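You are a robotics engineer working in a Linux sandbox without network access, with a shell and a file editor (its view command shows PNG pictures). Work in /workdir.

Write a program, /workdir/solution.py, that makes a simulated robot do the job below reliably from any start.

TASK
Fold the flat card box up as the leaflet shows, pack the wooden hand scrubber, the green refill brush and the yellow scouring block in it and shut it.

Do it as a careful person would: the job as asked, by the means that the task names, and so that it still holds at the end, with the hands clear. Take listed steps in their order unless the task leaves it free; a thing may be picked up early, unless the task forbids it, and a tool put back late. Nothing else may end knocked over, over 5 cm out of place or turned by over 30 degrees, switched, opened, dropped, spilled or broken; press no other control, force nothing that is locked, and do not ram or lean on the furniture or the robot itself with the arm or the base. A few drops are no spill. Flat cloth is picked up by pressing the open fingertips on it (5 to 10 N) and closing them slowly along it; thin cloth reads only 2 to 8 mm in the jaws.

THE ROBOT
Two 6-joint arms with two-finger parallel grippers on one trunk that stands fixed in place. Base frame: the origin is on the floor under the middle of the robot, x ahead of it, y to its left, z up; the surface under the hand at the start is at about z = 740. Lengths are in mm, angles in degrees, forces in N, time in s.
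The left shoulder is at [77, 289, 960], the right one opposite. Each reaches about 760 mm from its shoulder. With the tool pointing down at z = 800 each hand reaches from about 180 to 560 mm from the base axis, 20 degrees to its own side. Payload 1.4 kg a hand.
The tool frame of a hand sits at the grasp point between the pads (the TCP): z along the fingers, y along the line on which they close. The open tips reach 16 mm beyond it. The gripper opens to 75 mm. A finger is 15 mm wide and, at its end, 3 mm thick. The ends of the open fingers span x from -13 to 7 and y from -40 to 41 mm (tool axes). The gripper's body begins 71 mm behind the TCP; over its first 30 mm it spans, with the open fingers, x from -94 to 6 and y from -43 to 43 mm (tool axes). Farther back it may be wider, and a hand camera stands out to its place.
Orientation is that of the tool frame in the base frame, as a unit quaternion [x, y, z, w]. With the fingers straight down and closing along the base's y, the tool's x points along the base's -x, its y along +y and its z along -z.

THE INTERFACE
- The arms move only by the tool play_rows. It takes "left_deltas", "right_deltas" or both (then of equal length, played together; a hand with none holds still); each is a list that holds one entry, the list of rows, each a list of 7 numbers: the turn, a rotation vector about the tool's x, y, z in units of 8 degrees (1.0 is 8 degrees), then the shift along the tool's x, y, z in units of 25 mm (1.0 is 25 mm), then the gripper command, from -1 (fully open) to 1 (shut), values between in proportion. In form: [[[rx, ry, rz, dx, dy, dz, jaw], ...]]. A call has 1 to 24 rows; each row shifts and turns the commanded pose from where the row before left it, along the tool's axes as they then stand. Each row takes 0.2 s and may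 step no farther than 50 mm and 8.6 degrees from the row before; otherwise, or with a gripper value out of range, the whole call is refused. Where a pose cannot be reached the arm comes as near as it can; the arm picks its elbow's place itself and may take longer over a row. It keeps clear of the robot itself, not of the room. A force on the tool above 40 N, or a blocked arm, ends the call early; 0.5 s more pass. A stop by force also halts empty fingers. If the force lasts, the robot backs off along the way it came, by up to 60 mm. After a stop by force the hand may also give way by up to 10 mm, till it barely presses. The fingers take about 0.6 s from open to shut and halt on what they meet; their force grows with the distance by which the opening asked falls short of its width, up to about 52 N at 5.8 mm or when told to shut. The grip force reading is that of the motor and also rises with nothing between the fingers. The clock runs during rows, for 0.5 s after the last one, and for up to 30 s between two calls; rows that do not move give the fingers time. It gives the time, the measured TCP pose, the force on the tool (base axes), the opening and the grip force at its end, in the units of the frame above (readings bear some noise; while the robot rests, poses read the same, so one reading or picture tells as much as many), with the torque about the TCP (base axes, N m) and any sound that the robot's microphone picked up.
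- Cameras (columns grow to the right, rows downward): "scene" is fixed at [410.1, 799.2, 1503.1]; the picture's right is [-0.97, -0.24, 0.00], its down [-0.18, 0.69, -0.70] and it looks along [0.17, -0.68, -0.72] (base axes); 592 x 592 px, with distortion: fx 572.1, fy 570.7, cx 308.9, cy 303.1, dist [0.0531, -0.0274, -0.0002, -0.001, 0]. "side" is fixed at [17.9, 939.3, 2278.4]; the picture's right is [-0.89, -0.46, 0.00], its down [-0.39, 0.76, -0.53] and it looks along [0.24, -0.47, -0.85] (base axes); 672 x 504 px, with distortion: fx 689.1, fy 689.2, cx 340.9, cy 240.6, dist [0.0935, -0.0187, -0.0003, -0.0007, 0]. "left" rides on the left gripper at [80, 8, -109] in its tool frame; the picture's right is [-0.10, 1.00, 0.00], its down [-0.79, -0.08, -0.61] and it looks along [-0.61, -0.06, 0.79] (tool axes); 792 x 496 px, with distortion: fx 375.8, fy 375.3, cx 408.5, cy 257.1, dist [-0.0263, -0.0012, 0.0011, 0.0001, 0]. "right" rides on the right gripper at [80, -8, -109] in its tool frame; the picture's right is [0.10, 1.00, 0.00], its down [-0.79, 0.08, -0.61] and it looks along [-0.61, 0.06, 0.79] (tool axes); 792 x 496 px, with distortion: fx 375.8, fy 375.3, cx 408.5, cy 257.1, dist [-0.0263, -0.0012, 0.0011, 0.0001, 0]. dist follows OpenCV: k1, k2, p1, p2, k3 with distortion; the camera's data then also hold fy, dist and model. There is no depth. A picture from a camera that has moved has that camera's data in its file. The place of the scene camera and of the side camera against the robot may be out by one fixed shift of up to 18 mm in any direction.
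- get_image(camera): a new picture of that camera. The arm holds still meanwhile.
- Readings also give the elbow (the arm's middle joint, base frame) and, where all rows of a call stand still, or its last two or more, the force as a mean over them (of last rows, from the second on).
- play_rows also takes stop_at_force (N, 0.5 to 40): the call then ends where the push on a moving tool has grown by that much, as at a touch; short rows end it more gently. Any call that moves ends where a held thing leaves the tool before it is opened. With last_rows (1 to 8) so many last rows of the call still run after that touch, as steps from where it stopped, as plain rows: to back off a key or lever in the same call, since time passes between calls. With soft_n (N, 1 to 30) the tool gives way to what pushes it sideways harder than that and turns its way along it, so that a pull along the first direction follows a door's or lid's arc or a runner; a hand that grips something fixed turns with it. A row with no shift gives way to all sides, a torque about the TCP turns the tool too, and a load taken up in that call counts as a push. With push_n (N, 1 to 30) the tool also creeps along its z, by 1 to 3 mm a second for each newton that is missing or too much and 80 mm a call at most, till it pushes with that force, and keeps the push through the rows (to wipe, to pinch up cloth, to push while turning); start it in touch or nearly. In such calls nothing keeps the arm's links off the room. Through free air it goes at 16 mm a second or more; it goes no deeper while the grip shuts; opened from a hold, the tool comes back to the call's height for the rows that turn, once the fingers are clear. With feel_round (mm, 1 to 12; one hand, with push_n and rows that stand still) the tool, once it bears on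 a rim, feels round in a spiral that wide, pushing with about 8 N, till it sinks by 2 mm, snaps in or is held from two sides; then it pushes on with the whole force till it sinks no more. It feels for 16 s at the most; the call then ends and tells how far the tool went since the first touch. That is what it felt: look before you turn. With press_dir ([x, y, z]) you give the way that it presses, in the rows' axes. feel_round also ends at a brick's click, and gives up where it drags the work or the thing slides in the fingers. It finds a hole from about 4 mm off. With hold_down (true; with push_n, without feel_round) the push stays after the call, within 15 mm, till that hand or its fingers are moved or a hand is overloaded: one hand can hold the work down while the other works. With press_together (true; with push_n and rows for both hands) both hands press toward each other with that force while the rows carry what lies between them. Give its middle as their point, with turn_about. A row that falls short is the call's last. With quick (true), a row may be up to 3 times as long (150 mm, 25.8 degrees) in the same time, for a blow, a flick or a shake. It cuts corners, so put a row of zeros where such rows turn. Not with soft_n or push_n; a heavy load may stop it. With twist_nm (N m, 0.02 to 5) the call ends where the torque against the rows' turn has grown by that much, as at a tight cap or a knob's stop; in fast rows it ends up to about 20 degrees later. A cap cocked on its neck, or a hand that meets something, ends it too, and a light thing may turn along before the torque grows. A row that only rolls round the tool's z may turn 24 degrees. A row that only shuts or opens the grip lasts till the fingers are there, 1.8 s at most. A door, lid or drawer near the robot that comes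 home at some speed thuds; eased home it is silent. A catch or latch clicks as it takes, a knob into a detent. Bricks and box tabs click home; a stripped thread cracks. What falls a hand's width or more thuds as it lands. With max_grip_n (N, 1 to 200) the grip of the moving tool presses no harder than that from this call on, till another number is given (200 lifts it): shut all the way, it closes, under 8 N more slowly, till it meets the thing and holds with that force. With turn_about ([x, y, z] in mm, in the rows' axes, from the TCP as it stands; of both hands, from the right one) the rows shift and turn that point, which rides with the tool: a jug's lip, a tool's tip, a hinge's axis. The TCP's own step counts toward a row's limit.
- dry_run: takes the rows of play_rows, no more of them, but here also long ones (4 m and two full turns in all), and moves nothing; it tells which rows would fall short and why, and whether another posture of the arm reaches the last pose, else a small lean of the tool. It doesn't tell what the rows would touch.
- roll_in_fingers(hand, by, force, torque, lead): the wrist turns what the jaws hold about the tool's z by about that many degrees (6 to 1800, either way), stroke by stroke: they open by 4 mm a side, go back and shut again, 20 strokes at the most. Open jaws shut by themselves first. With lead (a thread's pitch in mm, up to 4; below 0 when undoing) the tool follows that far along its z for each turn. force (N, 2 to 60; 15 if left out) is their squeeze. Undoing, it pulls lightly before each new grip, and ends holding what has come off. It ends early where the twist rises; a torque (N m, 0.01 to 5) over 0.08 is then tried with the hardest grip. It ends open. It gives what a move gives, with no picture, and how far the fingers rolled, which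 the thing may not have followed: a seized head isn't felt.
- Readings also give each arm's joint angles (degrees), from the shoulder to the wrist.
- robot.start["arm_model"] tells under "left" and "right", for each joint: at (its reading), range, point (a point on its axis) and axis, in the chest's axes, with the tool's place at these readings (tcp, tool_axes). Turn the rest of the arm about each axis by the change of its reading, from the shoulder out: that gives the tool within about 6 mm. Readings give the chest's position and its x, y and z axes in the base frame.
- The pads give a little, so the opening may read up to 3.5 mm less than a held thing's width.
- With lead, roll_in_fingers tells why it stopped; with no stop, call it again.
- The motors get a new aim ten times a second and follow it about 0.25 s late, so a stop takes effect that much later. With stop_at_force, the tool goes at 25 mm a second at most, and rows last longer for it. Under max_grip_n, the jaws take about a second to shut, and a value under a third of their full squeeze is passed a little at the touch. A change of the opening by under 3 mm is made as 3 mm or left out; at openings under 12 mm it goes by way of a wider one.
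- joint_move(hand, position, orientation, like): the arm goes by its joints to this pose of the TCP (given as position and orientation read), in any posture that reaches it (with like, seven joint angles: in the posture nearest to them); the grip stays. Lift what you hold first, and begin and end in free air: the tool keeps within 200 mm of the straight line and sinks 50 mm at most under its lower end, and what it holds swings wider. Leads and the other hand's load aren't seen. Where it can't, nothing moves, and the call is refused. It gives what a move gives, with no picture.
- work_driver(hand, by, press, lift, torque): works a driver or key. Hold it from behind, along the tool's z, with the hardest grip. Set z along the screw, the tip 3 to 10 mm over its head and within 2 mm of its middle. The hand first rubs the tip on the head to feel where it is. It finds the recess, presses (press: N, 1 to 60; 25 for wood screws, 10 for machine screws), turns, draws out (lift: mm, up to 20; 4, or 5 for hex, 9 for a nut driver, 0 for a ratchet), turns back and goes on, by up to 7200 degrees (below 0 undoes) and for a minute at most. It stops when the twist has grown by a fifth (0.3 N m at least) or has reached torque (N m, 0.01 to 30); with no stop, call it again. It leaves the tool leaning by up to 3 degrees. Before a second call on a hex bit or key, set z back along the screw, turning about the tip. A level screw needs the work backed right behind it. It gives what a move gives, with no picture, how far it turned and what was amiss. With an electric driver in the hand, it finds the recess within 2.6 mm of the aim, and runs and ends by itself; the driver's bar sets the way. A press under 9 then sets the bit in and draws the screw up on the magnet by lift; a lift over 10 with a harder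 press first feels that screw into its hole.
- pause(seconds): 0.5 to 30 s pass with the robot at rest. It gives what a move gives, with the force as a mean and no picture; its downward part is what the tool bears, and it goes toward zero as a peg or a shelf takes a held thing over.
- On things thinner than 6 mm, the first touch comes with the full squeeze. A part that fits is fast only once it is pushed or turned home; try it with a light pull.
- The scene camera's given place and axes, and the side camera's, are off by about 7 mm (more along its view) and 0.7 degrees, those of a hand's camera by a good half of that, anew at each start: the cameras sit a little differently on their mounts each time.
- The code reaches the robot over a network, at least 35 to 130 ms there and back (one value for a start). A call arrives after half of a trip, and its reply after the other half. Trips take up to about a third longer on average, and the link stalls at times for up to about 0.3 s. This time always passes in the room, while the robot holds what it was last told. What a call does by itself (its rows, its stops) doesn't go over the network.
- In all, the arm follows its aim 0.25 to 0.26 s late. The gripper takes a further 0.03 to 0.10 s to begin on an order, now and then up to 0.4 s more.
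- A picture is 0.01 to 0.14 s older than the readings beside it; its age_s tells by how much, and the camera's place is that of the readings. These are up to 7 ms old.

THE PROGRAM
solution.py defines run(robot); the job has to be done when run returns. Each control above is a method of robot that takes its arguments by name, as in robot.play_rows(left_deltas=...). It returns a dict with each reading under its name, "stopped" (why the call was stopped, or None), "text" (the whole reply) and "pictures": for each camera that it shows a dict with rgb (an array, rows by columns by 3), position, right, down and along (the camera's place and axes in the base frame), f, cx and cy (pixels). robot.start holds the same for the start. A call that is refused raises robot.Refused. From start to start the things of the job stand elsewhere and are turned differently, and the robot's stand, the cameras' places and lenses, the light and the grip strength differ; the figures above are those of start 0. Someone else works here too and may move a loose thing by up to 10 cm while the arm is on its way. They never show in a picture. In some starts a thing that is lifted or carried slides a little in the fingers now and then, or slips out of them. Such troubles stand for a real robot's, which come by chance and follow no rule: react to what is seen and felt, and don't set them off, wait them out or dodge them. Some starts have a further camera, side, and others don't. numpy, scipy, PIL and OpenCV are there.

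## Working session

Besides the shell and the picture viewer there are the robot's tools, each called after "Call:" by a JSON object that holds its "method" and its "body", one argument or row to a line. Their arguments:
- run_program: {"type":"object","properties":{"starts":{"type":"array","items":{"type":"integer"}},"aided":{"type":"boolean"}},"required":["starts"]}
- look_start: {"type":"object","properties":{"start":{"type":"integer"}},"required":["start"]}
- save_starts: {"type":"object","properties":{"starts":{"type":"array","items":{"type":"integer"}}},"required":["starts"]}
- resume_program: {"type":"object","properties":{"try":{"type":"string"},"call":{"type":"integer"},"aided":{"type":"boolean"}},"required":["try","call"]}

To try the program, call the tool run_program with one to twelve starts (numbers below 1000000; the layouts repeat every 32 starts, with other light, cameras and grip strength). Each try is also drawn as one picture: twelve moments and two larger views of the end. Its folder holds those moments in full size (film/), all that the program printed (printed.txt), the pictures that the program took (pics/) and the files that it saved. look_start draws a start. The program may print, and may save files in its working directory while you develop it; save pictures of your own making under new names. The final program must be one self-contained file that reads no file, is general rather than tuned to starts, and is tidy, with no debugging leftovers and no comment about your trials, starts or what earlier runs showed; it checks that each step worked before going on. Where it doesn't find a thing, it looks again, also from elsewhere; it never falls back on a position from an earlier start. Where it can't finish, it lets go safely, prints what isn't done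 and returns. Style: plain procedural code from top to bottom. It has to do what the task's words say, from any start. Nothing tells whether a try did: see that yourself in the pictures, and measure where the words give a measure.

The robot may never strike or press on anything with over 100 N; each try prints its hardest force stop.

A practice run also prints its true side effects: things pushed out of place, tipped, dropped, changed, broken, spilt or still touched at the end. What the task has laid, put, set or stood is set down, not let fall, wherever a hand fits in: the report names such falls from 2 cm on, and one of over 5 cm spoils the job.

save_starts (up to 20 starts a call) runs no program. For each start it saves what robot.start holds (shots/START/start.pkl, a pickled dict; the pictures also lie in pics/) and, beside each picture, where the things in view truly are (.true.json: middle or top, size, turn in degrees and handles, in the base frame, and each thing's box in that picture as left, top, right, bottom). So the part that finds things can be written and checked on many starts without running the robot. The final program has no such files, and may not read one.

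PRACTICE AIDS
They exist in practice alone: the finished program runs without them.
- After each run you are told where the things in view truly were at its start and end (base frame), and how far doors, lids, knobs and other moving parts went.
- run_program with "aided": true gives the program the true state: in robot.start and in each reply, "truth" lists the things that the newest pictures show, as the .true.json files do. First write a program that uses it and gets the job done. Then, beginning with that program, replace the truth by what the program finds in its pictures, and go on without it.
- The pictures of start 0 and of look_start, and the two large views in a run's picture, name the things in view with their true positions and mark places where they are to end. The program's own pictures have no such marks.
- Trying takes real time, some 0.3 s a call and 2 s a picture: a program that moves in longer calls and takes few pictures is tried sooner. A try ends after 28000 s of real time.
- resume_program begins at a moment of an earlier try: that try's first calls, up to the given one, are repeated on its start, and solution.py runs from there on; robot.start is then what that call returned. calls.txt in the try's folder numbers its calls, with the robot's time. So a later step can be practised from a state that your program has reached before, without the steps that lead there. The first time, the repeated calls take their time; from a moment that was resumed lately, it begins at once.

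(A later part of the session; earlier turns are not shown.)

```bash
cd /workdir/dev && cat c_model.py
```

```text
# ---------------------------------------------------------------- the box
# The blank's frame has its origin under the middle of the base, y toward the lid and z up. A panel has a parent,
# the direction in which it leaves its crease, the crease's distance and an outline. A state of the box gives its
# place (x, y, yaw), how far it is tipped onto its back and each panel's angle; the values may be arrays.

CARD = 3.
UP = np.array([0, 0, 1.])


def mirrored(half):
    return half + [(-x, y) for x, y in half[::-1]]


PANELS = {
    'base': (None, (0, 0), 0, mirrored([(96.5, -76.6), (96.5, 76.4)])),
    'front wall': ('base', (0, -1), 76.6, mirrored([(97, -129.8), (97, -76.6)])),
    'wall top': ('front wall', (0, -1), 129.8, mirrored([(94.5, -136.6), (94.5, -129.8)])),
    'inner wall': ('wall top', (0, -1), 136.6, mirrored([(93, -187.3), (94.3, -136.6)])),
    'back wall': ('base', (0, 1), 76.4, mirrored([(97, 76.4), (97, 129.3)])),
    'lid': ('back wall', (0, 1), 129.3, mirrored([(92, 129.3), (92, 272.2)])),
    'lid flap': ('lid', (0, 1), 272.2, mirrored([(88, 272.2), (77, 317)])),
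}
for hand_name in HANDS:
    sx = -SIDE[hand_name]
    for part, parent, way, crease, outline in (
            ('side', 'base', (sx, 0), 96.5, [(96.5, -74), (150, -74), (150, 74), (96.5, 74)]),
            ('front ear', hand_name + ' side', (0, -1), 73.2,
             [(100, -132), (139.5, -132), (148, -112.5), (148, -73.2), (100, -73.2)]),
            ('back ear', hand_name + ' side', (0, 1), 73.2,
             [(100, 73.2), (148, 73.2), (148, 112.5), (139.5, 132), (100, 132)]),
            ('lid wing', 'lid', (sx, 0), 92,
             [(92, 132), (103, 137), (115, 147), (126, 160), (133, 172), (137, 185), (137, 248), (92, 265)])):
        PANELS[hand_name + ' ' + part] = (parent, way, crease, [(sx * x, y) for x, y in outline[::sx]])

# On the flat blank: x out along the panel, y along its crease, z up.
CREASES = {name: rz(atand(dy, dx)) @ shift([distance, 0, CARD / 2]) for name, (_, (dx, dy), distance, _) in PANELS.items()}


def state(changes):
    return {**S['box'], **changes}


def stages(changes, at):
    """The states at these places along a chain of changes; place 0 is the present state."""
    chain = [S['box']]
    for change in changes:
        chain.append({**chain[-1], **change})
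    return {key: np.interp(at, np.arange(len(chain)), [box[key] for box in chain]) for key in S['box']}


def blank_pose(box=None):
    box = box or S['box']
    return shift(vec(box['x'], box['y'], TABLE)) @ rz(box['yaw'])


def folded(name, angle):
    return CREASES[name] @ ry(-np.asarray(angle, float)) @ inv(CREASES[name])


def panel_poses(box=None):
    """For each panel, what carries it from the flat blank to its place in the robot's frame."""
    box = box or S['box']
    poses = {'base': blank_pose(box) @ folded('back wall', -box['tip'])}
    for name, (parent, *_) in PANELS.items():
        if parent:
            poses[name] = poses[parent] @ folded(name, box[name])
    return poses


def plane(name, box=None):
    """The crease frame of a panel, turned with the panel."""
    return panel_poses(box)[name] @ CREASES[name]


def hinge(name):
    """The crease frame of a panel as it would be with the panel unfolded."""
    return plane(name, state({name: 0}))


def face(name, box, radius, along=0., off=0.):
    """The point at a distance off from the outer face of a panel."""
    return (plane(name, box) @ shift(vec(radius, along, -CARD / 2 - np.asarray(off, float))))[..., :3, 3]


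def lying():
    return [name for name, T in panel_poses().items() if T[2, 2] > .99 and T[2, 3] < TABLE + 15]


# ---------------------------------------------------------------- clearance (the arm as a set of balls)

FINGER_SECTIONS = [(15.5, -4.2, 6.8, 2.4), (-13, -26, 8.6, 7), (-29, -38.5, 9, 12), (-47, -62, 10, 19),
                   (-64, -94, 10, 27)]  # z, least x, most x, thickness
TIP_BALLS = 18  # the first balls are those of the fingers' ends


def finger_section(z):
    sections = np.array(FINGER_SECTIONS[::-1])
    return [np.interp(z, sections[:, 0], sections[:, i]) for i in (1, 2, 3)]


def tool_balls(h):
    """Rows of middle, radius and the way in which the ball moves as the jaws open."""
    balls = []
    for z, n in ((12, 3), (0, 3), (-13, 3), (-28, 3), (-45, 4), (-63, 5)):
        x0, x1, thick = finger_section(z)
        r = thick / 2 + .5
        balls += [(x, s * thick / 2, z, r, s) for x in np.linspace(x0 + r, x1 - r, n) for s in (1, -1)]
    balls += [(x, y, -87, 18, 0) for x in (-78, -44, -10) for y in (-27, 0, 27)]
    balls += [(-44, 0, z, 31, 0) for z in (-115, -145, -175)]
    balls += [(x, 0, -120, 8, 0) for x in (0, 20, 40, 60)] + [(87, 8 * SIDE[h], -117, 18, 0)]
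    return np.array(balls)


TOOL_BALLS = {h: tool_balls(h) for h in HANDS}
LINK_BALLS = [(4, np.array([(64, 0, 0, 37)])), (3, np.array([(0, 0, 0, 44)])),
              (2, np.array([(0, 0, 0, 50)] + [(x, 0, 60, 38) for x in (40, 90, 140, 190)])),
              (1, np.array([(0, 0, z, 42) for z in (70, 135, 200)]))]


def arm_balls(h, q, gap):
    """Middles and radii."""
    F, tool = links(h, q + S[h]['cal'][:6]), TOOL_BALLS[h]
    middles = [apply(F[6], tool[:, :3] + vec(0, np.multiply.outer(gap, tool[:, 4]) / 2, 0))]
    middles += [apply(F[i], balls[:, :3]) for i, balls in LINK_BALLS]
    return np.concatenate(middles, -2) + S[h]['cal'][6:9], np.concatenate([tool[:, 3]] + [b[:, 3] for _, b in LINK_BALLS])


def box_distance(points, box=None, skip=()):
    least = np.full(points.shape[:-1], 1e6)
    for name, T in panel_poses(box).items():
        if name not in skip:
            outline = np.array(PANELS[name][3])
            X = apply(inv(T), points)
            X -= np.clip(X, np.r_[outline.min(0), 0], np.r_[outline.max(0), CARD])
            least = np.minimum(least, np.einsum('...i,...i', X, X))
    return np.sqrt(least)


def plate_distance(points):
    """To the plate that carries the arms."""
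    return np.hypot(np.maximum(points[..., 0] - 196, 0), np.maximum(np.abs(points[..., 2] - 853) - 45, 0))


def room_distance(points):
    return np.minimum(points[..., 2] - TABLE, plate_distance(points))


def arm_distance(points, balls):
    middles, radii = balls
    squared = (points**2).sum(-1)[..., None] - 2 * points @ middles.T + (middles**2).sum(-1)
    return (np.sqrt(np.maximum(squared, 0)) - radii).min(-1)


def other_arm(h):
    return arm_balls(OTHER[h], S[OTHER[h]]['q'], S[OTHER[h]]['gap'])


def clearance(h, q, gap, box=None, other=None, skip=(), tips=True):
    """Least distance of the arm from box, room and other arm; with tips False the fingers' ends may touch."""
    middles, radii = arm_balls(h, q, gap)
    near = np.minimum(box_distance(middles, box, skip), room_distance(middles)) - radii
    if not tips:
        near = near[..., TIP_BALLS:]
    apart = (arm_distance(middles, other) - radii).min(-1) - 12 if other else 1e3
    return np.minimum(near.min(-1), apart)


def search(score, low, high):
    """The best set of parameters within bounds, and its score; score takes many sets at once."""
    rng = np.random.default_rng(0)
    low, high = np.array(low, float), np.array(high, float)
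    X = rng.uniform(low, high, (400, len(low)))
    for spread in (.2, .12, .08, .05, .03, .02):
        best = X[np.argsort(-score(X))[:8]]
        X = np.vstack([best, np.clip(np.repeat(best, 12, 0) + rng.normal(0, spread, (96, len(low))) * (high - low),
                                     low, high)])
    scores = score(X)
    return X[scores.argmax()], scores.max()


def merit(q, clear, wanted=12):
    """0 where the joints and the clearance leave enough to spare, about -1 where they leave nothing."""
    return np.minimum(margin(q) / 10 - 1, 0) + np.minimum(clear / wanted - 1, 0)


def travel(h, goal, gap=None):
    """Takes the arm through free air to these joint angles, by a detour where need be."""
    start, other = S[h]['q'], other_arm(h)
    gaps = {S[h]['gap'], S[h]['gap'] if gap is None else gap}
    rng = np.random.default_rng(0)

    def clear(q):
        return np.min([clearance(h, q, g, other=other) for g in gaps], 0)

    t = np.linspace(0, 1, 25)[:, None]
    wanted = np.minimum(np.minimum(clear(start) - 2 + 150 * t[:, 0], clear(goal) - 2 + 150 * t[::-1, 0]), 25)
    routes = [np.broadcast_to(start, (25, 6)) + t * (goal - start)]
    for size in (4, 8, 16, 30, 45):
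        if (clear(routes[0]) >= wanted).all():
            break
        bends = rng.normal(0, size, (2, 60, 1, 6))
        tries = routes[0] + 6 * t * (1 - t) * (bends[0] * t + bends[1] * (1 - t))
        tries = np.concatenate([routes[0][None], np.clip(tries, LIMITS[:, 0] + 2, LIMITS[:, 1] - 2)])
        length = norm(np.diff(tries, axis=1)).sum(1)
        routes = tries[np.argsort(length / 100 - np.minimum(clear(tries) - wanted, 0).min(1))]
    if (clear(routes[0]) - wanted).min() < -8:
        print('TRAVEL tight', h, (clear(routes[0]) - wanted).min())
    route = routes[0]
    along = np.r_[0, np.cumsum(np.abs(np.diff(route, axis=0)).max(1) + 1e-6)]
    n = int(along[-1] / 5) + 3
    at = along[-1] * (.6 * np.arange(1, n + 1) / n + .4 * sind(90 * np.arange(1, n + 1) / n)**2)
    follow(h, vec(*[np.interp(at, along, joint) for joint in route.T]), None if gap is None else [gap])


def park(h):
    travel(h, np.array([-30, 0, 95, 70, 90, 0.]))
```

```bash
cd /workdir/dev && cat d_fold.py
```

```text
# ---------------------------------------------------------------- planning a stroke

def leaning(P):
    """Tool orientations from rows of (lean toward x, lean toward y, roll): where the wrist goes."""
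    return turn(vec(-P[..., 1], P[..., 0], 0)) @ rz(P[..., 2]) @ DOWN


def backed(T, distance):
    return T @ shift([0, 0, -distance])


def plan_stroke(h, poses, gaps, boxes, low, high, cost, skip=(), other=None):
    """The best parameters of a stroke. poses(P) gives the tool's pose at each of the box's states."""
    def score(P):
        T = poses(P[:, None])
        q = joints(h, T)
        jumps = np.abs(np.diff(q, axis=1)).max((1, 2)) > 120
        return (merit(q, clearance(h, q, gaps, boxes, other, skip, False), 5).min(1) - cost(P) - 3 * jumps
                + merit(joints(h, backed(T[:, [0, -1]], 50)), 99).min(1) / 2)

    return search(score, low, high)


def swept_balls(h, poses, gap, force=(0, 0, 0)):
    """The room that an arm takes in these poses, and where it is commanded to be to push with this force."""
    q = joints(h, poses).reshape(-1, 6)
    middles, radii = arm_balls(h, np.vstack([q, q + load_for(h, q, force)]), gap)
    return middles.reshape(-1, 3), np.tile(radii, len(middles))


def join(*balls):
    return [np.concatenate(b) for b in zip(*balls)]


def plan_hold(h, other, boxes, low, high, aim=(0, 0)):
    """A pose in which the shut fingertips press the card down, clear of the other arm and of the panels."""
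    flat = lying()

    def poses(P):
        return blank_pose() @ shift(vec(P[..., 3], P[..., 4], CARD)) @ leaning(P) @ shift(-TIP)

    def score(P):
        T = poses(P)
        q = joints(h, T)
        every = np.repeat(q[:, None], np.broadcast(*boxes.values()).size, 1)
        tips = np.repeat(apply(T, TIP)[:, None, None], every.shape[1], 1)
        clear = np.minimum(clearance(h, every, 0, boxes, tips=False), box_distance(tips, boxes, flat)[..., 0] - 6).min(1)
        pressed = q + load_for(h, q, -24 * UP)
        middles, radii = arm_balls(h, np.array([q, pressed]), 0)
        clear = np.minimum(clear, (plate_distance(middles) - radii).min((0, 2)) + 5)
        apart = (arm_distance(middles, other) - radii).min((0, 2))
        J = np.swapaxes(jacobian(h, q, TIP), -1, -2)
        friction = norm(norm(np.linalg.pinv(J)[:, :3] * STIFFNESS * FRICTION))
        return (merit(q, np.minimum(clear, apart / 2)) + merit(joints(h, backed(T, 70)), 99) + merit(pressed, 99) / 2
                - friction / 25 + .25 + np.minimum(apart / 60 - 1, 0) / 3
                - (norm(P[:, :2]) / 100)**2 - (norm(P[:, 3:] - aim) / 300)**2)

    best, value = search(score, (-50, -50, -180, *low), (50, 50, 180, *high))
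    print('hold', h, best.round(), round(value, 2))
    return poses(best), value


def hold(h, T, against=(0, 0, 0), force=20):
    travel(h, joints(h, backed(T, 70)), 0)
    go(h, backed(T, 6), exact=True)
    q = joints(h, T)
    load = load_for(h, q, -force * UP)
    felt = np.linalg.solve(jacobian(h, q, TIP).T, STIFFNESS * (load + np.clip(load, -FRICTION, FRICTION)))[:3]
    go(h, T, step=2, force=-force * min(1, 25 / norm(felt)) * UP)
    if norm(against):
        follow(h, [q], load=S[h]['load'] + load_for(h, q, against))
    hand, share = S[h], min(1, 28 / norm(S['reply'][h + '_wrist_force']))
    send(h, [hand['q'] + share * (hand['command'] - hand['q'])] * 2)
    S[h]['holds'] = T


def let_go(h):
    T = S[h].pop('holds')
    go(h, shift(4 * UP) @ T, step=2)
    go(h, backed(T, 70))


def ease_off(h, poses, gaps=None):
    follow(h, joints(h, poses), gaps, np.linspace(S[h]['load'], 0, len(poses) + 1)[1:])


def pusher(name, points, tilt, lean, flip, reach):
    """Poses in which the jaws close across a panel's crease and a fingertip is at the points. The wrist tilts
    outward and leans along the crease; reach is the fingertip's distance outward from the middle of the jaws."""
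    out, sign = outward(name), np.where(flip > 0, 1, -1)
    R = rz(atand(out[1], out[0])) @ ry(tilt) @ rx(lean) @ rz(-90 * sign) @ DOWN
    return shift(points) @ R @ shift(-TIP - vec(0, sign * reach, 0))


def outward(name):
    return (blank_pose() @ CREASES[name])[:3, 0]


def bear(h, T, finger, out, push):
    """Sets a fingertip on the table outside its place in pose T and pushes it inward. Gives the table's felt height."""
    go(h, shift(5 * out + 5 * UP) @ T, exact=True)
    q = joints(h, shift(5 * out - 1.5 * UP) @ T)
    follow(h, [q], load=load_for(h, q, -3 * UP, finger))
    felt = shift((apply(true_pose(h), finger) - apply(T, finger)) * UP)
    show('table', h, None, finger, take=False)
    q = joints(h, felt @ T)
    follow(h, [q, q], load=load_for(h, q, -push * out - [[2], [1]] * UP, finger), tail=1)
    show('bears', h, None, finger, take=False)
    return felt


def pry(h, name, P, edge, pushes):
    """Raises a flat panel's edge along these points: the outer finger bears on it and takes it along by friction."""
    out = outward(name)
    poses = pusher(name, edge, P[0], P[1], P[2], 37.5)
    finger = TIP + [0, 37.5 * np.sign(out @ poses[0][:3, 1]), 0]
    travel(h, joints(h, shift(5 * out + 45 * UP) @ poses[0]), 75)
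    poses = bear(h, poses[0], finger, out, pushes[0]) @ poses
    q = joints(h, np.concatenate([poses[1:], shift(np.outer([0, 10, 20, 30], out)) @ poses[-1]]))
    follow(h, q, load=load_for(h, q, -np.r_[pushes[1:], pushes[-1] / 2, 0, 0, 0][:, None] * out, finger))
    show('off', h, h, finger)


def pushed_angle(name, T, gap):
    """The angle to which the fingertips, at pose T, push a panel from its outer face; gap's sign picks the finger."""
    X = apply(inv(hinge(name)) @ T, [(x, gap / 2 + y * np.sign(gap), 15.5) for x in (-4.2, 6.8) for y in (0, 2.4)])
    return ((atand(X[:, 2], X[:, 0]) + 90) % 360 - 90 + atand(CARD / 2, norm(X[:, ::2]))).max()


# ---------------------------------------------------------------- the sides and the lid's wings

FLAPS = {}  # width, middle of the straight edge, room along it, where the other hand may hold
for hand_name in HANDS:
    near, far = sorted((-55 * SIDE[hand_name], 15 * SIDE[hand_name]))
    FLAPS[hand_name + ' side'] = 53.5, 0, 25, (near, -55), (far, 55), (0, 0)
    FLAPS[hand_name + ' lid wing'] = 45, -212 * SIDE[hand_name], 12, (near, 165), (far, 255), (0, 212)


def side_poses(name, P, a):
    """The parameters: tilt while prying, lean, which finger, place along the crease, tilt while pushing."""
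    points = face(name, state({name: a}), FLAPS[name][0] + np.interp(a, [0, 45], [-4, -12.5]), P[..., 3], .5)
    points[..., 2] = np.maximum(points[..., 2], TABLE + 1.5)
    return pusher(name, points, P[..., 4], P[..., 1], P[..., 2], 17)


def plan_side(h, name):
    width, middle, room, *holding = FLAPS[name]
    a = np.array([0, 40, 0, 90, 155.])
    boxes = state({name: a})

    def poses(P):
        edge = face(name, state({name: a[:2]}), width, P[..., 3])
        return np.concatenate([pusher(name, edge, P[..., 0], P[..., 1], P[..., 2], 37.5), side_poses(name, P, a[2:])], -3)

    P, value = plan_stroke(h, poses, [75, 75, 34, 34, 34], boxes, (6, -15, -1, middle - room, 25),
                           (16, 15, 1, middle + room, 45),
                           lambda P: (((P - [8, 0, 0, middle, 38]) / [30, 50, 99, 100, 50])**2).sum(1))
    out = outward(name)
    work = join(swept_balls(h, poses(P)[:2], 75, -12 * out), swept_balls(h, poses(P)[3:], 34, -5 * out - 6 * UP))
    T, held = plan_hold(OTHER[h], work, state({name: a[[0, 3, 4]]}), *holding)
    print(name, h, P.round(), round(value, 2))
    return value + held, h, P, T


def fold_side(h, name, P, goal):
    finger, out, felt = TIP + [0, 17 * np.sign(P[2]), 0], outward(name), np.eye(4)
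    if S['box'][name] < 4:
        pry(h, name, P, face(name, state({name: np.linspace(0, 44, 8)}), FLAPS[name][0], P[3]), np.full(8, 10.))
    if S['box'][name] < 35:
        start = shift(4 * out) @ side_poses(name, P, 0)
        travel(h, joints(h, shift(15 * out + 25 * UP) @ start), 34)
        felt = bear(h, start, finger, out, 5)
    else:
        aim = S['box'][name] - 22
        travel(h, joints(h, backed(side_poses(name, P, aim), 50)), 34)
        go(h, side_poses(name, P, aim), exact=True)
    show('under', h, h, finger, take=False)
    force = 3
    for _ in range(24):
        aim = pushed_angle(name, inv(felt) @ true_pose(h), 2 * finger[1])
        print(' [%.0f %.1fN r%.0f]' % (aim, force, norm(apply(inv(hinge(name)) @ inv(felt) @ true_pose(h), finger)[::2])), end='')
        if aim > goal - 2:
            break
        a = aim + min(goal - aim, 18) * np.array([1, 2, 3]) / 3
        ways = plane(name, state({name: a + np.interp(a, [0, 45], [40, 0])}))[:, :3, 2]
        force = push(h, felt @ side_poses(name, P, a), ways, force, point=finger)
    show('over', h, h, finger, take=False)
    ease_off(h, side_poses(name, P, np.linspace(aim, 70, 9)))
    set_gap(h, 60)
    go(h, backed(true_pose(h), 50))
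    S['box'][name] = 85


# ---------------------------------------------------------------- the ears

def ear_poses(name, P, a):
    """The shut fingertips go round low down. The parameters are the tool's leans and roll, at 0 and at 155."""
    low = apply(inv(CREASES[name]) @ CREASES[PANELS[name][0]], [6, 0, 0])[1]
    points = face(name, state({name: a}), 47, low, 4)
    points[..., 2] = TABLE + 8
    late = np.clip(np.asarray(a) / 155, 0, 1)[..., None]
    return shift(points) @ leaning(P[..., :3] * (1 - late) + (P[..., 3:] + P[..., :3] * [0, 0, 1]) * late) @ shift(-TIP)


def plan_ear(h, name):
    """The fingers must meet the ear at its lower edge: higher up they would push the side over instead."""
    a = np.array([-30, 0, 30, 55, 110, 155.])
    planes = plane(name, state({name: a}))
    x0, x1, thick = finger_section(-29)
    corners = [(x, y, -29) for x in (x0, x1) for y in (-thick, thick)]

    def cost(P):
        spare = -apply(inv(planes) @ ear_poses(name, P[:, None], a), corners)[..., 2].max(2)
        return np.maximum([4, 11, 10, 5, -8, -2] - spare, 0).max(1) / 10 + ((P / [120, 120, 999, 90, 90, 400])**2).sum(1)

    P, value = plan_stroke(h, lambda P: ear_poses(name, P, a), 0, None, (-45, -45, -180, -40, -40, -120),
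                           (45, 45, 180, 40, 40, 120), cost, [name])
    work = swept_balls(h, ear_poses(name, P, a), 0, 4 * planes[:, :3, 2])
    T, held = plan_hold(OTHER[h], work, state({name: a[1::2]}), (-70, -120), (70, 160))
    print(name, h, P.round(), round(value, 2))
    return value + held, h, P, T


def fold_ear(h, name, P, goal):
    a = np.linspace(S['box'][name] - 20, goal, 31)
    path = ear_poses(name, P, a)
    travel(h, joints(h, backed(path[0], 60)), 0)
    go(h, path[0], exact=True)
    ways, force = plane(name, state({name: a + 10}))[:, :3, 2], 0
    for i in range(1, 31, 5):
        force = push(h, path[i:i + 5], ways[i:i + 5], force, most=6)
    show('over', h, h, take=False)
    ease_off(h, ear_poses(name, P, np.linspace(goal, 60, 14)))
    go(h, backed(true_pose(h), 60))
    S['box'][name] = 83


# ---------------------------------------------------------------- the front wall

ROLL = np.array([  # front wall, both creases of its top, fingertip from the inner wall's crease, tilt, opening
    (0, 0, 42, 44, 0), (20, 6, 36, 44, 0), (45, 14, 32, 40, 0), (75, 14, 30, 35, 24), (90, 24, 31, 35, 52),
    (90, 55, 33, 42, 55), (90, 80, 35, 36, 53), (90, 105, 36, 25, 48), (90, 130, 37, 10, 38), (90, 150, 38, 0, 27)], float)
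FRONT = ('front wall', 'wall top', 'inner wall')


def roll_state(k):
    wall, top, radius, tilt, gap = [np.interp(k, np.arange(len(ROLL)), column) for column in ROLL.T]
    wall = np.maximum(wall, S['box']['front wall'] - 8)
    top = np.maximum(top, S['box']['wall top'] + S['box']['inner wall'] + np.minimum(top, 16))
    return state(dict(zip(FRONT, (wall, top / 2, top / 2)))), radius, tilt, gap


def roll_poses(P, k):
    """The inner finger pushes the inner wall up and over, while the outer one comes to back the front wall.
    The parameters: tilt while prying, lean, which finger, place along the crease."""
    box, radius, tilt, gap = roll_state(k)
    points = face('inner wall', box, radius, P[..., 3], 1.5)
    points[..., 2] = np.maximum(points[..., 2], TABLE + 4)
    return pusher('front wall', points, tilt, P[..., 1], P[..., 2], -gap / 2)


def plan_front(h, name):
    k = np.array([0, 0, 2, 4, 6, 9])

    def poses(P):
        edge = face(name, state({name: [0]}), 110.7, P[..., 3])
        return np.concatenate([pusher(name, edge, P[..., 0], P[..., 1], P[..., 2], 37.5), roll_poses(P, k[1:])], -3)

    P, value = plan_stroke(h, poses, [75, *ROLL[k[1:], 4]], roll_state(k)[0], (6, -12, -1, -18), (16, 12, 1, 18),
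                           lambda P: (((P - [8, 0, 0, 0]) / [30, 40, 99, 60])**2).sum(1), FRONT)
    work = swept_balls(h, poses(P), 50, -5 * outward(name) - 2 * UP)
    T, held = plan_hold(OTHER[h], work, roll_state(k[1::2])[0], (-70, 0), (70, 55), (0, 15))
    print(name, h, P.round(), round(value, 2))
    return value + held, h, P, T


def fold_front(h, name, P, _):
    a = np.linspace(0, 22, 13)
    pry(h, name, P, face('inner wall', state(dict.fromkeys(FRONT, a)), 50.7, P[3]), np.interp(a, [2, 10], [10, 8]))
    start = shift(15 * outward(name)) @ roll_poses(P, 0)
    go(h, backed(start, 50), gap=0)
    go(h, start, exact=True)
    go(h, roll_poses(P, 0), step=5)
    show('under', h, h, take=False)
    for k in range(len(ROLL) - 1):
        steps = k + np.arange(1, 7) / 6
        force = servo(h, roll_poses(P, steps), roll_state(steps)[3], most=9)
        show('k%d %.0fN gap %.0f' % (k + 1, force, S['reply'][h + '_finger_gap']), h, h, take=False)
    low = pusher(name, face(name, state({name: 90}), 9, P[3], -5), 0, P[1], P[2], 0)
    for gap in (27, 22, 26, 20):
        q = joints(h, low)
        here = (true_pose(h) - low)[2, 3]
        follow(h, [q] * 3, [gap], load_for(h, q, -min(max(20 - .6 * here, 4), 12) * UP))
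        show('down %d' % gap, h, h, take=False)
    follow(h, joints(h, true_pose(h)[None]))
    set_gap(h, 0)
    show('squeezed gap %.1f' % S['reply'][h + '_finger_gap'], h, h, take=False)
    set_gap(h, 30)
    go(h, backed(true_pose(h), 60))


# ---------------------------------------------------------------- moving a panel, or the box, in a pinch

def pinch_poses(name, boxes, P):
    """The fingers on both faces of a panel. The parameters: the tips' distance from its crease, their place along
    the crease, the tool's lean along it, and which way round the hand is."""
    return (plane(name, boxes) @ shift(vec(P[..., 0], P[..., 1], 0)) @ rz(P[..., 2] - 90) @ rx(90)
            @ rz(180 * (P[..., 3] > 0)) @ shift(-TIP))


def plan_pinch(h, name, changes, radius, room=45, lean=55, other=None):
    boxes = stages(changes, np.r_[0, np.linspace(0, len(changes), 3 * len(changes) + 1)])
    gaps = np.r_[40, np.full(3 * len(changes) + 1, 3)]
    P, value = plan_stroke(h, lambda P: pinch_poses(name, boxes, P), gaps, boxes, (radius, -room, -lean, -1),
                           (radius, room, lean, 1), lambda P: (P[:, 1] / 150)**2 + (P[:, 2] / 120)**2, [name], other)
    print('pinch', h, name, P.round(), round(value, 2))
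    return value, h, name, P


def pinch(h, T, gap=40):
    travel(h, joints(h, backed(T, 55)), gap)
    go(h, T, exact=True)
    set_gap(h, 0)
    print('gap', S['reply'][h + '_finger_gap'])


def unpinch(h, gap=30):
    follow(h, joints(h, true_pose(h)[None]))
    set_gap(h, gap)
    go(h, backed(true_pose(h), 55))


def lead(h, name, P, changes, most=6):
    """Takes the pinched panel through these changes of the box."""
    for change in changes:
        ends = pinch_poses(name, stages([change], [0, 1]), P)
        n = int(max(norm((ends[1] - ends[0])[:3, 3]) / 9, norm(turn_of(inv(ends[0]) @ ends[1])) / 3.5)) + 2
        path = pinch_poses(name, stages([change], np.arange(1, n + 1) / n), P)
        for part in np.array_split(path, n // 8 + 1):
            force = servo(h, part, most=most, gain=.6)
            show('lead %.0fN' % force, h, h, take=False)
        S['box'].update(change)


def carry(changes, hands=HANDS, walls=('left side', 'right side')):
    _, h, name, P = max(plan_pinch(h, name, changes, 30) for h in hands for name in walls)
    pinch(h, pinch_poses(name, S['box'], P))
    lead(h, name, P, changes)
    unpinch(h)
    park(h)


# ---------------------------------------------------------------- the lid

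CREASING = [{'back wall': 45, 'lid': 25}, {'lid': 58}, {'back wall': 38, 'lid': 15, 'lid flap': 95}]


def plan_flap(h, name):
    value, _, _, P = plan_pinch(h, name, CREASING, 18, 30, 40)
    boxes = stages(CREASING, np.arange(0, 3.1, .5))
    T, held = plan_hold(OTHER[h], swept_balls(h, pinch_poses(name, boxes, P), 20), boxes, (-50, -40), (50, 30))
    return value + held, h, P, T


def fold_flap(h, name, P, _):
    pinch(h, pinch_poses(name, S['box'], P))
    lead(h, name, P, CREASING + [{'back wall': 45, 'lid': 25, 'lid flap': 50}])
    unpinch(h)
```

```bash
cd /workdir/dev && cat e_pack.py harness.py ex.py e19.py e22.py off.py mock.py
```

```text
# ---------------------------------------------------------------- packing

ITEMS = {  # length, width, place and turn in the box
    'wooden hand scrubber': (80, 32, (35, -20, CARD), 0), 'green refill brush': (49, 49, (26, 33, CARD), 0),
    'yellow scouring block': (75, 45, (-41, 4, CARD), 90)}
ITEM_HEIGHT = 20


def item_poses(name, P):
    """The grasp where the item lies and where it is to go. The parameters: the tool's lean along the item and
    its roll at either place, which for an item that is not round is one of two."""
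    length, width, place, yaw = ITEMS[name]
    rolls = P[..., 1:] if length == width else 180. * (np.abs(P[..., 1:]) > 90)
    grasp = shift((7 + np.abs(P[..., :1]) / 12) * UP) @ ry(P[..., 0]) @ DOWN @ shift(-TIP + [0, 0, 3])
    return S[name] @ rz(rolls[..., 0]) @ grasp, blank_pose() @ shift(place) @ rz(yaw + rolls[..., 1]) @ grasp


def plan_item(h, name):
    def poses(P):
        take, put = item_poses(name, P)
        return np.concatenate([take, shift(80 * UP) @ take, shift(80 * UP) @ put, put], -3)

    P, value = plan_stroke(h, poses, ITEMS[name][1] + np.array([24, 0, 0, 10]), None, (-45, -180, -180), (45, 180, 180),
                           lambda P: (P[:, 0] / 80)**2)
    print(name, h, P.round(), round(value, 2))
    return value, h, P


def pack(name):
    _, h, P = max((plan_item(h, name) for h in HANDS), key=lambda plan: plan[0])
    take, put = item_poses(name, P)
    width = ITEMS[name][1]
    travel(h, joints(h, shift(60 * UP) @ take), min(width + 28, 75))
    go(h, shift(25 * UP) @ take, exact=True)
    go(h, take, exact=True)
    set_gap(h, 0, 15)
    set_gap(h, 0, 15)
    show('grip %.1f %.0fN' % (S['reply'][h + '_finger_gap'], S['reply'][h + '_gripper_force']), h, h, take=False)
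    go(h, shift(80 * UP) @ take)
    travel(h, joints(h, shift(80 * UP) @ put))
    go(h, shift(70 * UP) @ put, exact=True)
    go(h, shift(5 * UP) @ put, exact=True)
    go(h, put, step=2, force=-2.5 * UP)
    show('put %.1f' % S['reply'][h + '_finger_gap'], h, h, take=False)
    go(h, true_pose(h))
    set_gap(h, width + 14)
    go(h, shift(80 * UP) @ put)
    show('left', h, h)
    t = S['truth'].get(name); print(t and (apply(inv(blank_pose()), t['centre']), t['yaw'], t['tilt']))

import os, pickle
np.set_printoptions(suppress=True, linewidth=200, precision=1)
import builtins
def print(*a,**k):
    if os.getcwd()=='/tmp/mock': return builtins.print(*a,**k)
    with open('log.txt','a') as f: builtins.print(*a,**k,file=f)
def snap(cam):
    g=S['robot'].get_image(camera=cam); S['truth']={t['name']:t for t in g.get('truth',[])}
    return g['pictures'][cam]
def checkpoint(name):
    r=S['robot'].pause(seconds=.5); read(r)
    pickle.dump({k:v for k,v in S.items() if k not in('robot','reply')},open(f'ck_{name}.pkl','wb')); print('CHECKPOINT',name,r['t'])
def restore(robot,path):
    S.update(pickle.load(open('/workdir/runs/'+path,'rb'))); S['robot']=robot
    for h in HANDS:
        H=S[h]
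        if 'qc' in H: H['command']=H.pop('qc'); H['gap']=(1-H.pop('jaw'))*37.5; H['load']=H.get('load',0)+np.zeros(6)
    if not isinstance(S['box'],dict): S['box']=dict(zip(('x','y','yaw'),S['box']),tip=0.,**S.pop('angles',{n:0. for n in PANELS})); S['box'].pop('base',0)
    if type(robot).__name__=='Mock': robot.mock_sync(S)
    read(robot.start)
SHORT={'left side':'LS','right side':'RS','left front ear':'LF','right front ear':'RF','left back ear':'LB','right back ear':'RB','front wall':'FW','wall top':'WT','inner wall':'IW','back wall':'BW','lid':'LID','lid flap':'FL','left lid wing':'LW','right lid wing':'RW'}
def show(tag,h=None,cam='scene',tip=TIP,take=True):
    o=tag
    if cam:
        pic=snap(cam); T=S['truth']
        k=len([f for f in os.listdir('.') if f.startswith('s') and f.endswith('.png')])
        cv2.imwrite('s%02d_%s.png'%(k,tag.replace(' ','_')),pic['rgb'][...,::-1])
        b=T.get('flat card box')
        if b: o+=' box %s %s t%s'%([int(v) for v in b['centre']],b['yaw'],b['tilt'])
        now={n:T['flat card box '+n]['now'] for n in SHORT if 'flat card box '+n in T}
        o+=' '+' '.join('%s=%.0f'%(SHORT[n],v) for n,v in now.items() if abs(v)>.9)
        if take and type(S['robot']).__name__!='Mock':
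            S['box'].update(now); K=('x','y','yaw','tip'); seen={n:T[k]['centre'] for n in PANELS for k in ['flat card box'+(' '+n)*(n!='base')] if k in T}
            def f(x):
                Ps=panel_poses(state(dict(zip(K,x))))
                return np.concatenate([apply(Ps[n],[*(np.min(PANELS[n][3],0)+np.max(PANELS[n][3],0))/2,1.5])-c for n,c in seen.items()]+[(x-x0)*.01])
            x0=np.array([S['box'][k] for k in K],float); x=least_squares(f,x0,loss='soft_l1').x
            if abs(x[3])<1.5: x[3]=0
            if b and b['tilt']<2: x=np.array([*b['centre'][:2],b['yaw'],0.])
            if norm((x-x0)[:2])>1.8 or abs(x-x0)[2:].max()>.9: S['box'].update(zip(K,x)); o+=' MOVED %s'%x
    if h: o+=' tip %s F %s'%(apply(inv(blank_pose())@true_pose(h),tip).round(1),(blank_pose()[:3,:3].T@np.array(S['reply'][h+'_wrist_force'])).round(1))
    print(o)

def step(plan, act, name, goal, hands=HANDS, **k):
    _, h, P, T = max((plan(h, name, **k) for h in hands), key=lambda p: p[0])
    print('==', name, h, round(_, 2))
    hold(OTHER[h], T, outward(name) * 2.5 * (name in FLAPS)); show('held', cam=OTHER[h]); act(h, name, P, goal); show('done', h, h)
    park(h); let_go(OTHER[h]); park(OTHER[h])



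def run(robot):
    restore(robot, '040_start12/ck_seated.pkl')
    S['box'].update({n: 90. for n in PANELS if 'side' in n or 'ear' in n}, **{'front wall': 90, 'wall top': 70, 'inner wall': 108})
    h = 'right'
    def at(z):
        return pusher('front wall', face('front wall', S['box'], z, 0, -5), 0, 0, np.array(-1), 0)
    travel(h, joints(h, backed(at(28), 60)), 30); go(h, at(28), exact=True); show('around', h, h, take=False)
    set_gap(h, 0, 10); set_gap(h, 0, 10); show('shut %.1f %.0fN' % (S['reply'][h + '_finger_gap'], S['reply'][h + '_gripper_force']), h, h, take=False)
    for grip, push in ((10, 10), (10, 20), (7, 20), (5, 20)):
        set_gap(h, 0, grip)
        q = joints(h, true_pose(h))
        follow(h, [q] * 4, None, load_for(h, q, -push * UP))
        show('grip %d push %d gap %.1f %.0fN' % (grip, push, S['reply'][h + '_finger_gap'], S['reply'][h + '_gripper_force']), h, h, take=False)
    follow(h, joints(h, true_pose(h)[None]))
    set_gap(h, 30); show('open', h, h, take=False)
    go(h, backed(true_pose(h), 60), gap=30); set_gap(h, 0)
    T = pusher('front wall', face('front wall', S['box'], 56.5, 0, -6), 0, 0, np.array(-1), 0)
    go(h, backed(T, 8), exact=True)
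    for push in (8, 15, 22):
        go(h, T, step=2, force=-push * UP); show('press %d' % push, h, h, take=False)
    go(h, backed(T, 60)); show('done', h, h); park(h); checkpoint('seated')


def run(robot):
    restore(robot, '047_start12/ck_rightwing.pkl')
    carry([{'x': 370, 'y': 100, 'yaw': -8}, {'tip': 58, 'back wall': 58}, {'tip': 46, 'back wall': 46}, {'tip': 0}])
    show('lowered'); show('lowered', cam='side'); checkpoint('lowered')
    step(plan_flap, fold_flap, 'lid flap', 0, ['left'])
    show('creased', cam='side'); checkpoint('creased')
import pickle,sys,time
exec(''.join(open('/workdir/dev/'+f).read() for f in ('a_geom.py','b_move.py','c_model.py','d_fold.py','e_pack.py')))
np.set_printoptions(suppress=True,precision=1,linewidth=200)
for h in HANDS: S[h]=dict(cal=np.zeros(12),q=np.array([-30,0,95,70,90,0.]),gap=0,load=np.zeros(6))
S['box']=dict(x=400.,y=105.,yaw=-95.,tip=0.,**{n:0. for n in PANELS if n!='base'})
TRAY={**{n:90. for n in PANELS if 'side' in n or 'ear' in n},'front wall':90,'wall top':70,'inner wall':108}
import sys,pickle,os,numpy as np
from scipy.spatial.transform import Rotation as Rot
class Mock:
    class Refused(Exception): pass
    def __init__(s,n,g):
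        s.g=g; s.start=pickle.load(open(f'/workdir/shots/{n}/start.pkl','rb')); s.r=dict(s.start); s.n=0; s.rows=0
        from vlib import truth
        s.T=list(truth(n).values()); s.start['truth']=s.T; s.c={}
        for h in g['HANDS']:
            s.c[h]=g['shift'](s.r[h+'_position']); s.c[h][:3,:3]=Rot.from_quat(s.r[h+'_orientation']).as_matrix()
        s.q={h:g['ik'](h,s.c[h]) for h in s.c}
    def play_rows(s,**k):
        g=s.g; s.r=dict(s.r); s.n+=1; s.r['stopped']=None
        for h in s.c:
            for row in k.get(h+'_deltas',[[]])[0]:
                row=np.array(row); s.rows+=1; assert np.linalg.norm(row[3:6])<=2 and np.linalg.norm(row[:3])*8<=8.6 and abs(row[6])<=1
                s.c[h]=s.c[h]@g['shift'](row[3:6]*25)@g['turn'](row[:3]*8); q=g['ik'](h,s.c[h])
                if g['margin'](q)<0.01: print('MOCK: limit',h,q.round())
                s.q[h]=np.clip(s.q[h],q-g['FRICTION'],q+g['FRICTION']); s.r[h+'_finger_gap']=(1-row[6])*37.5
            T=g['fk'](h,s.q[h])
            s.r[h+'_position']=list(T[:3,3]);s.r[h+'_orientation']=list(Rot.from_matrix(T[:3,:3]).as_quat());s.r[h+'_joint angles']=list(np.insert(s.q[h],2,0))
        return s.r
    def mock_sync(s,S):
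        for h in s.c: s.c[h]=s.g['fk'](h,S[h]['command']); s.q[h]=S[h]['q']
        s.start=s.play_rows()
    def joint_move(s,**k): return s.r
    def pause(s,seconds): return s.r
    def get_image(s,camera): return dict(pictures=s.start['pictures'],truth=s.T)
if __name__=='__main__':
    os.makedirs('/tmp/mock',exist_ok=True); os.chdir('/tmp/mock'); os.system('rm -f s*.png'); g={}; exec(open('/workdir/solution.py').read(),g); m=Mock(int(sys.argv[1]),g); g['run'](m); print('calls',m.n,'rows',m.rows)
```

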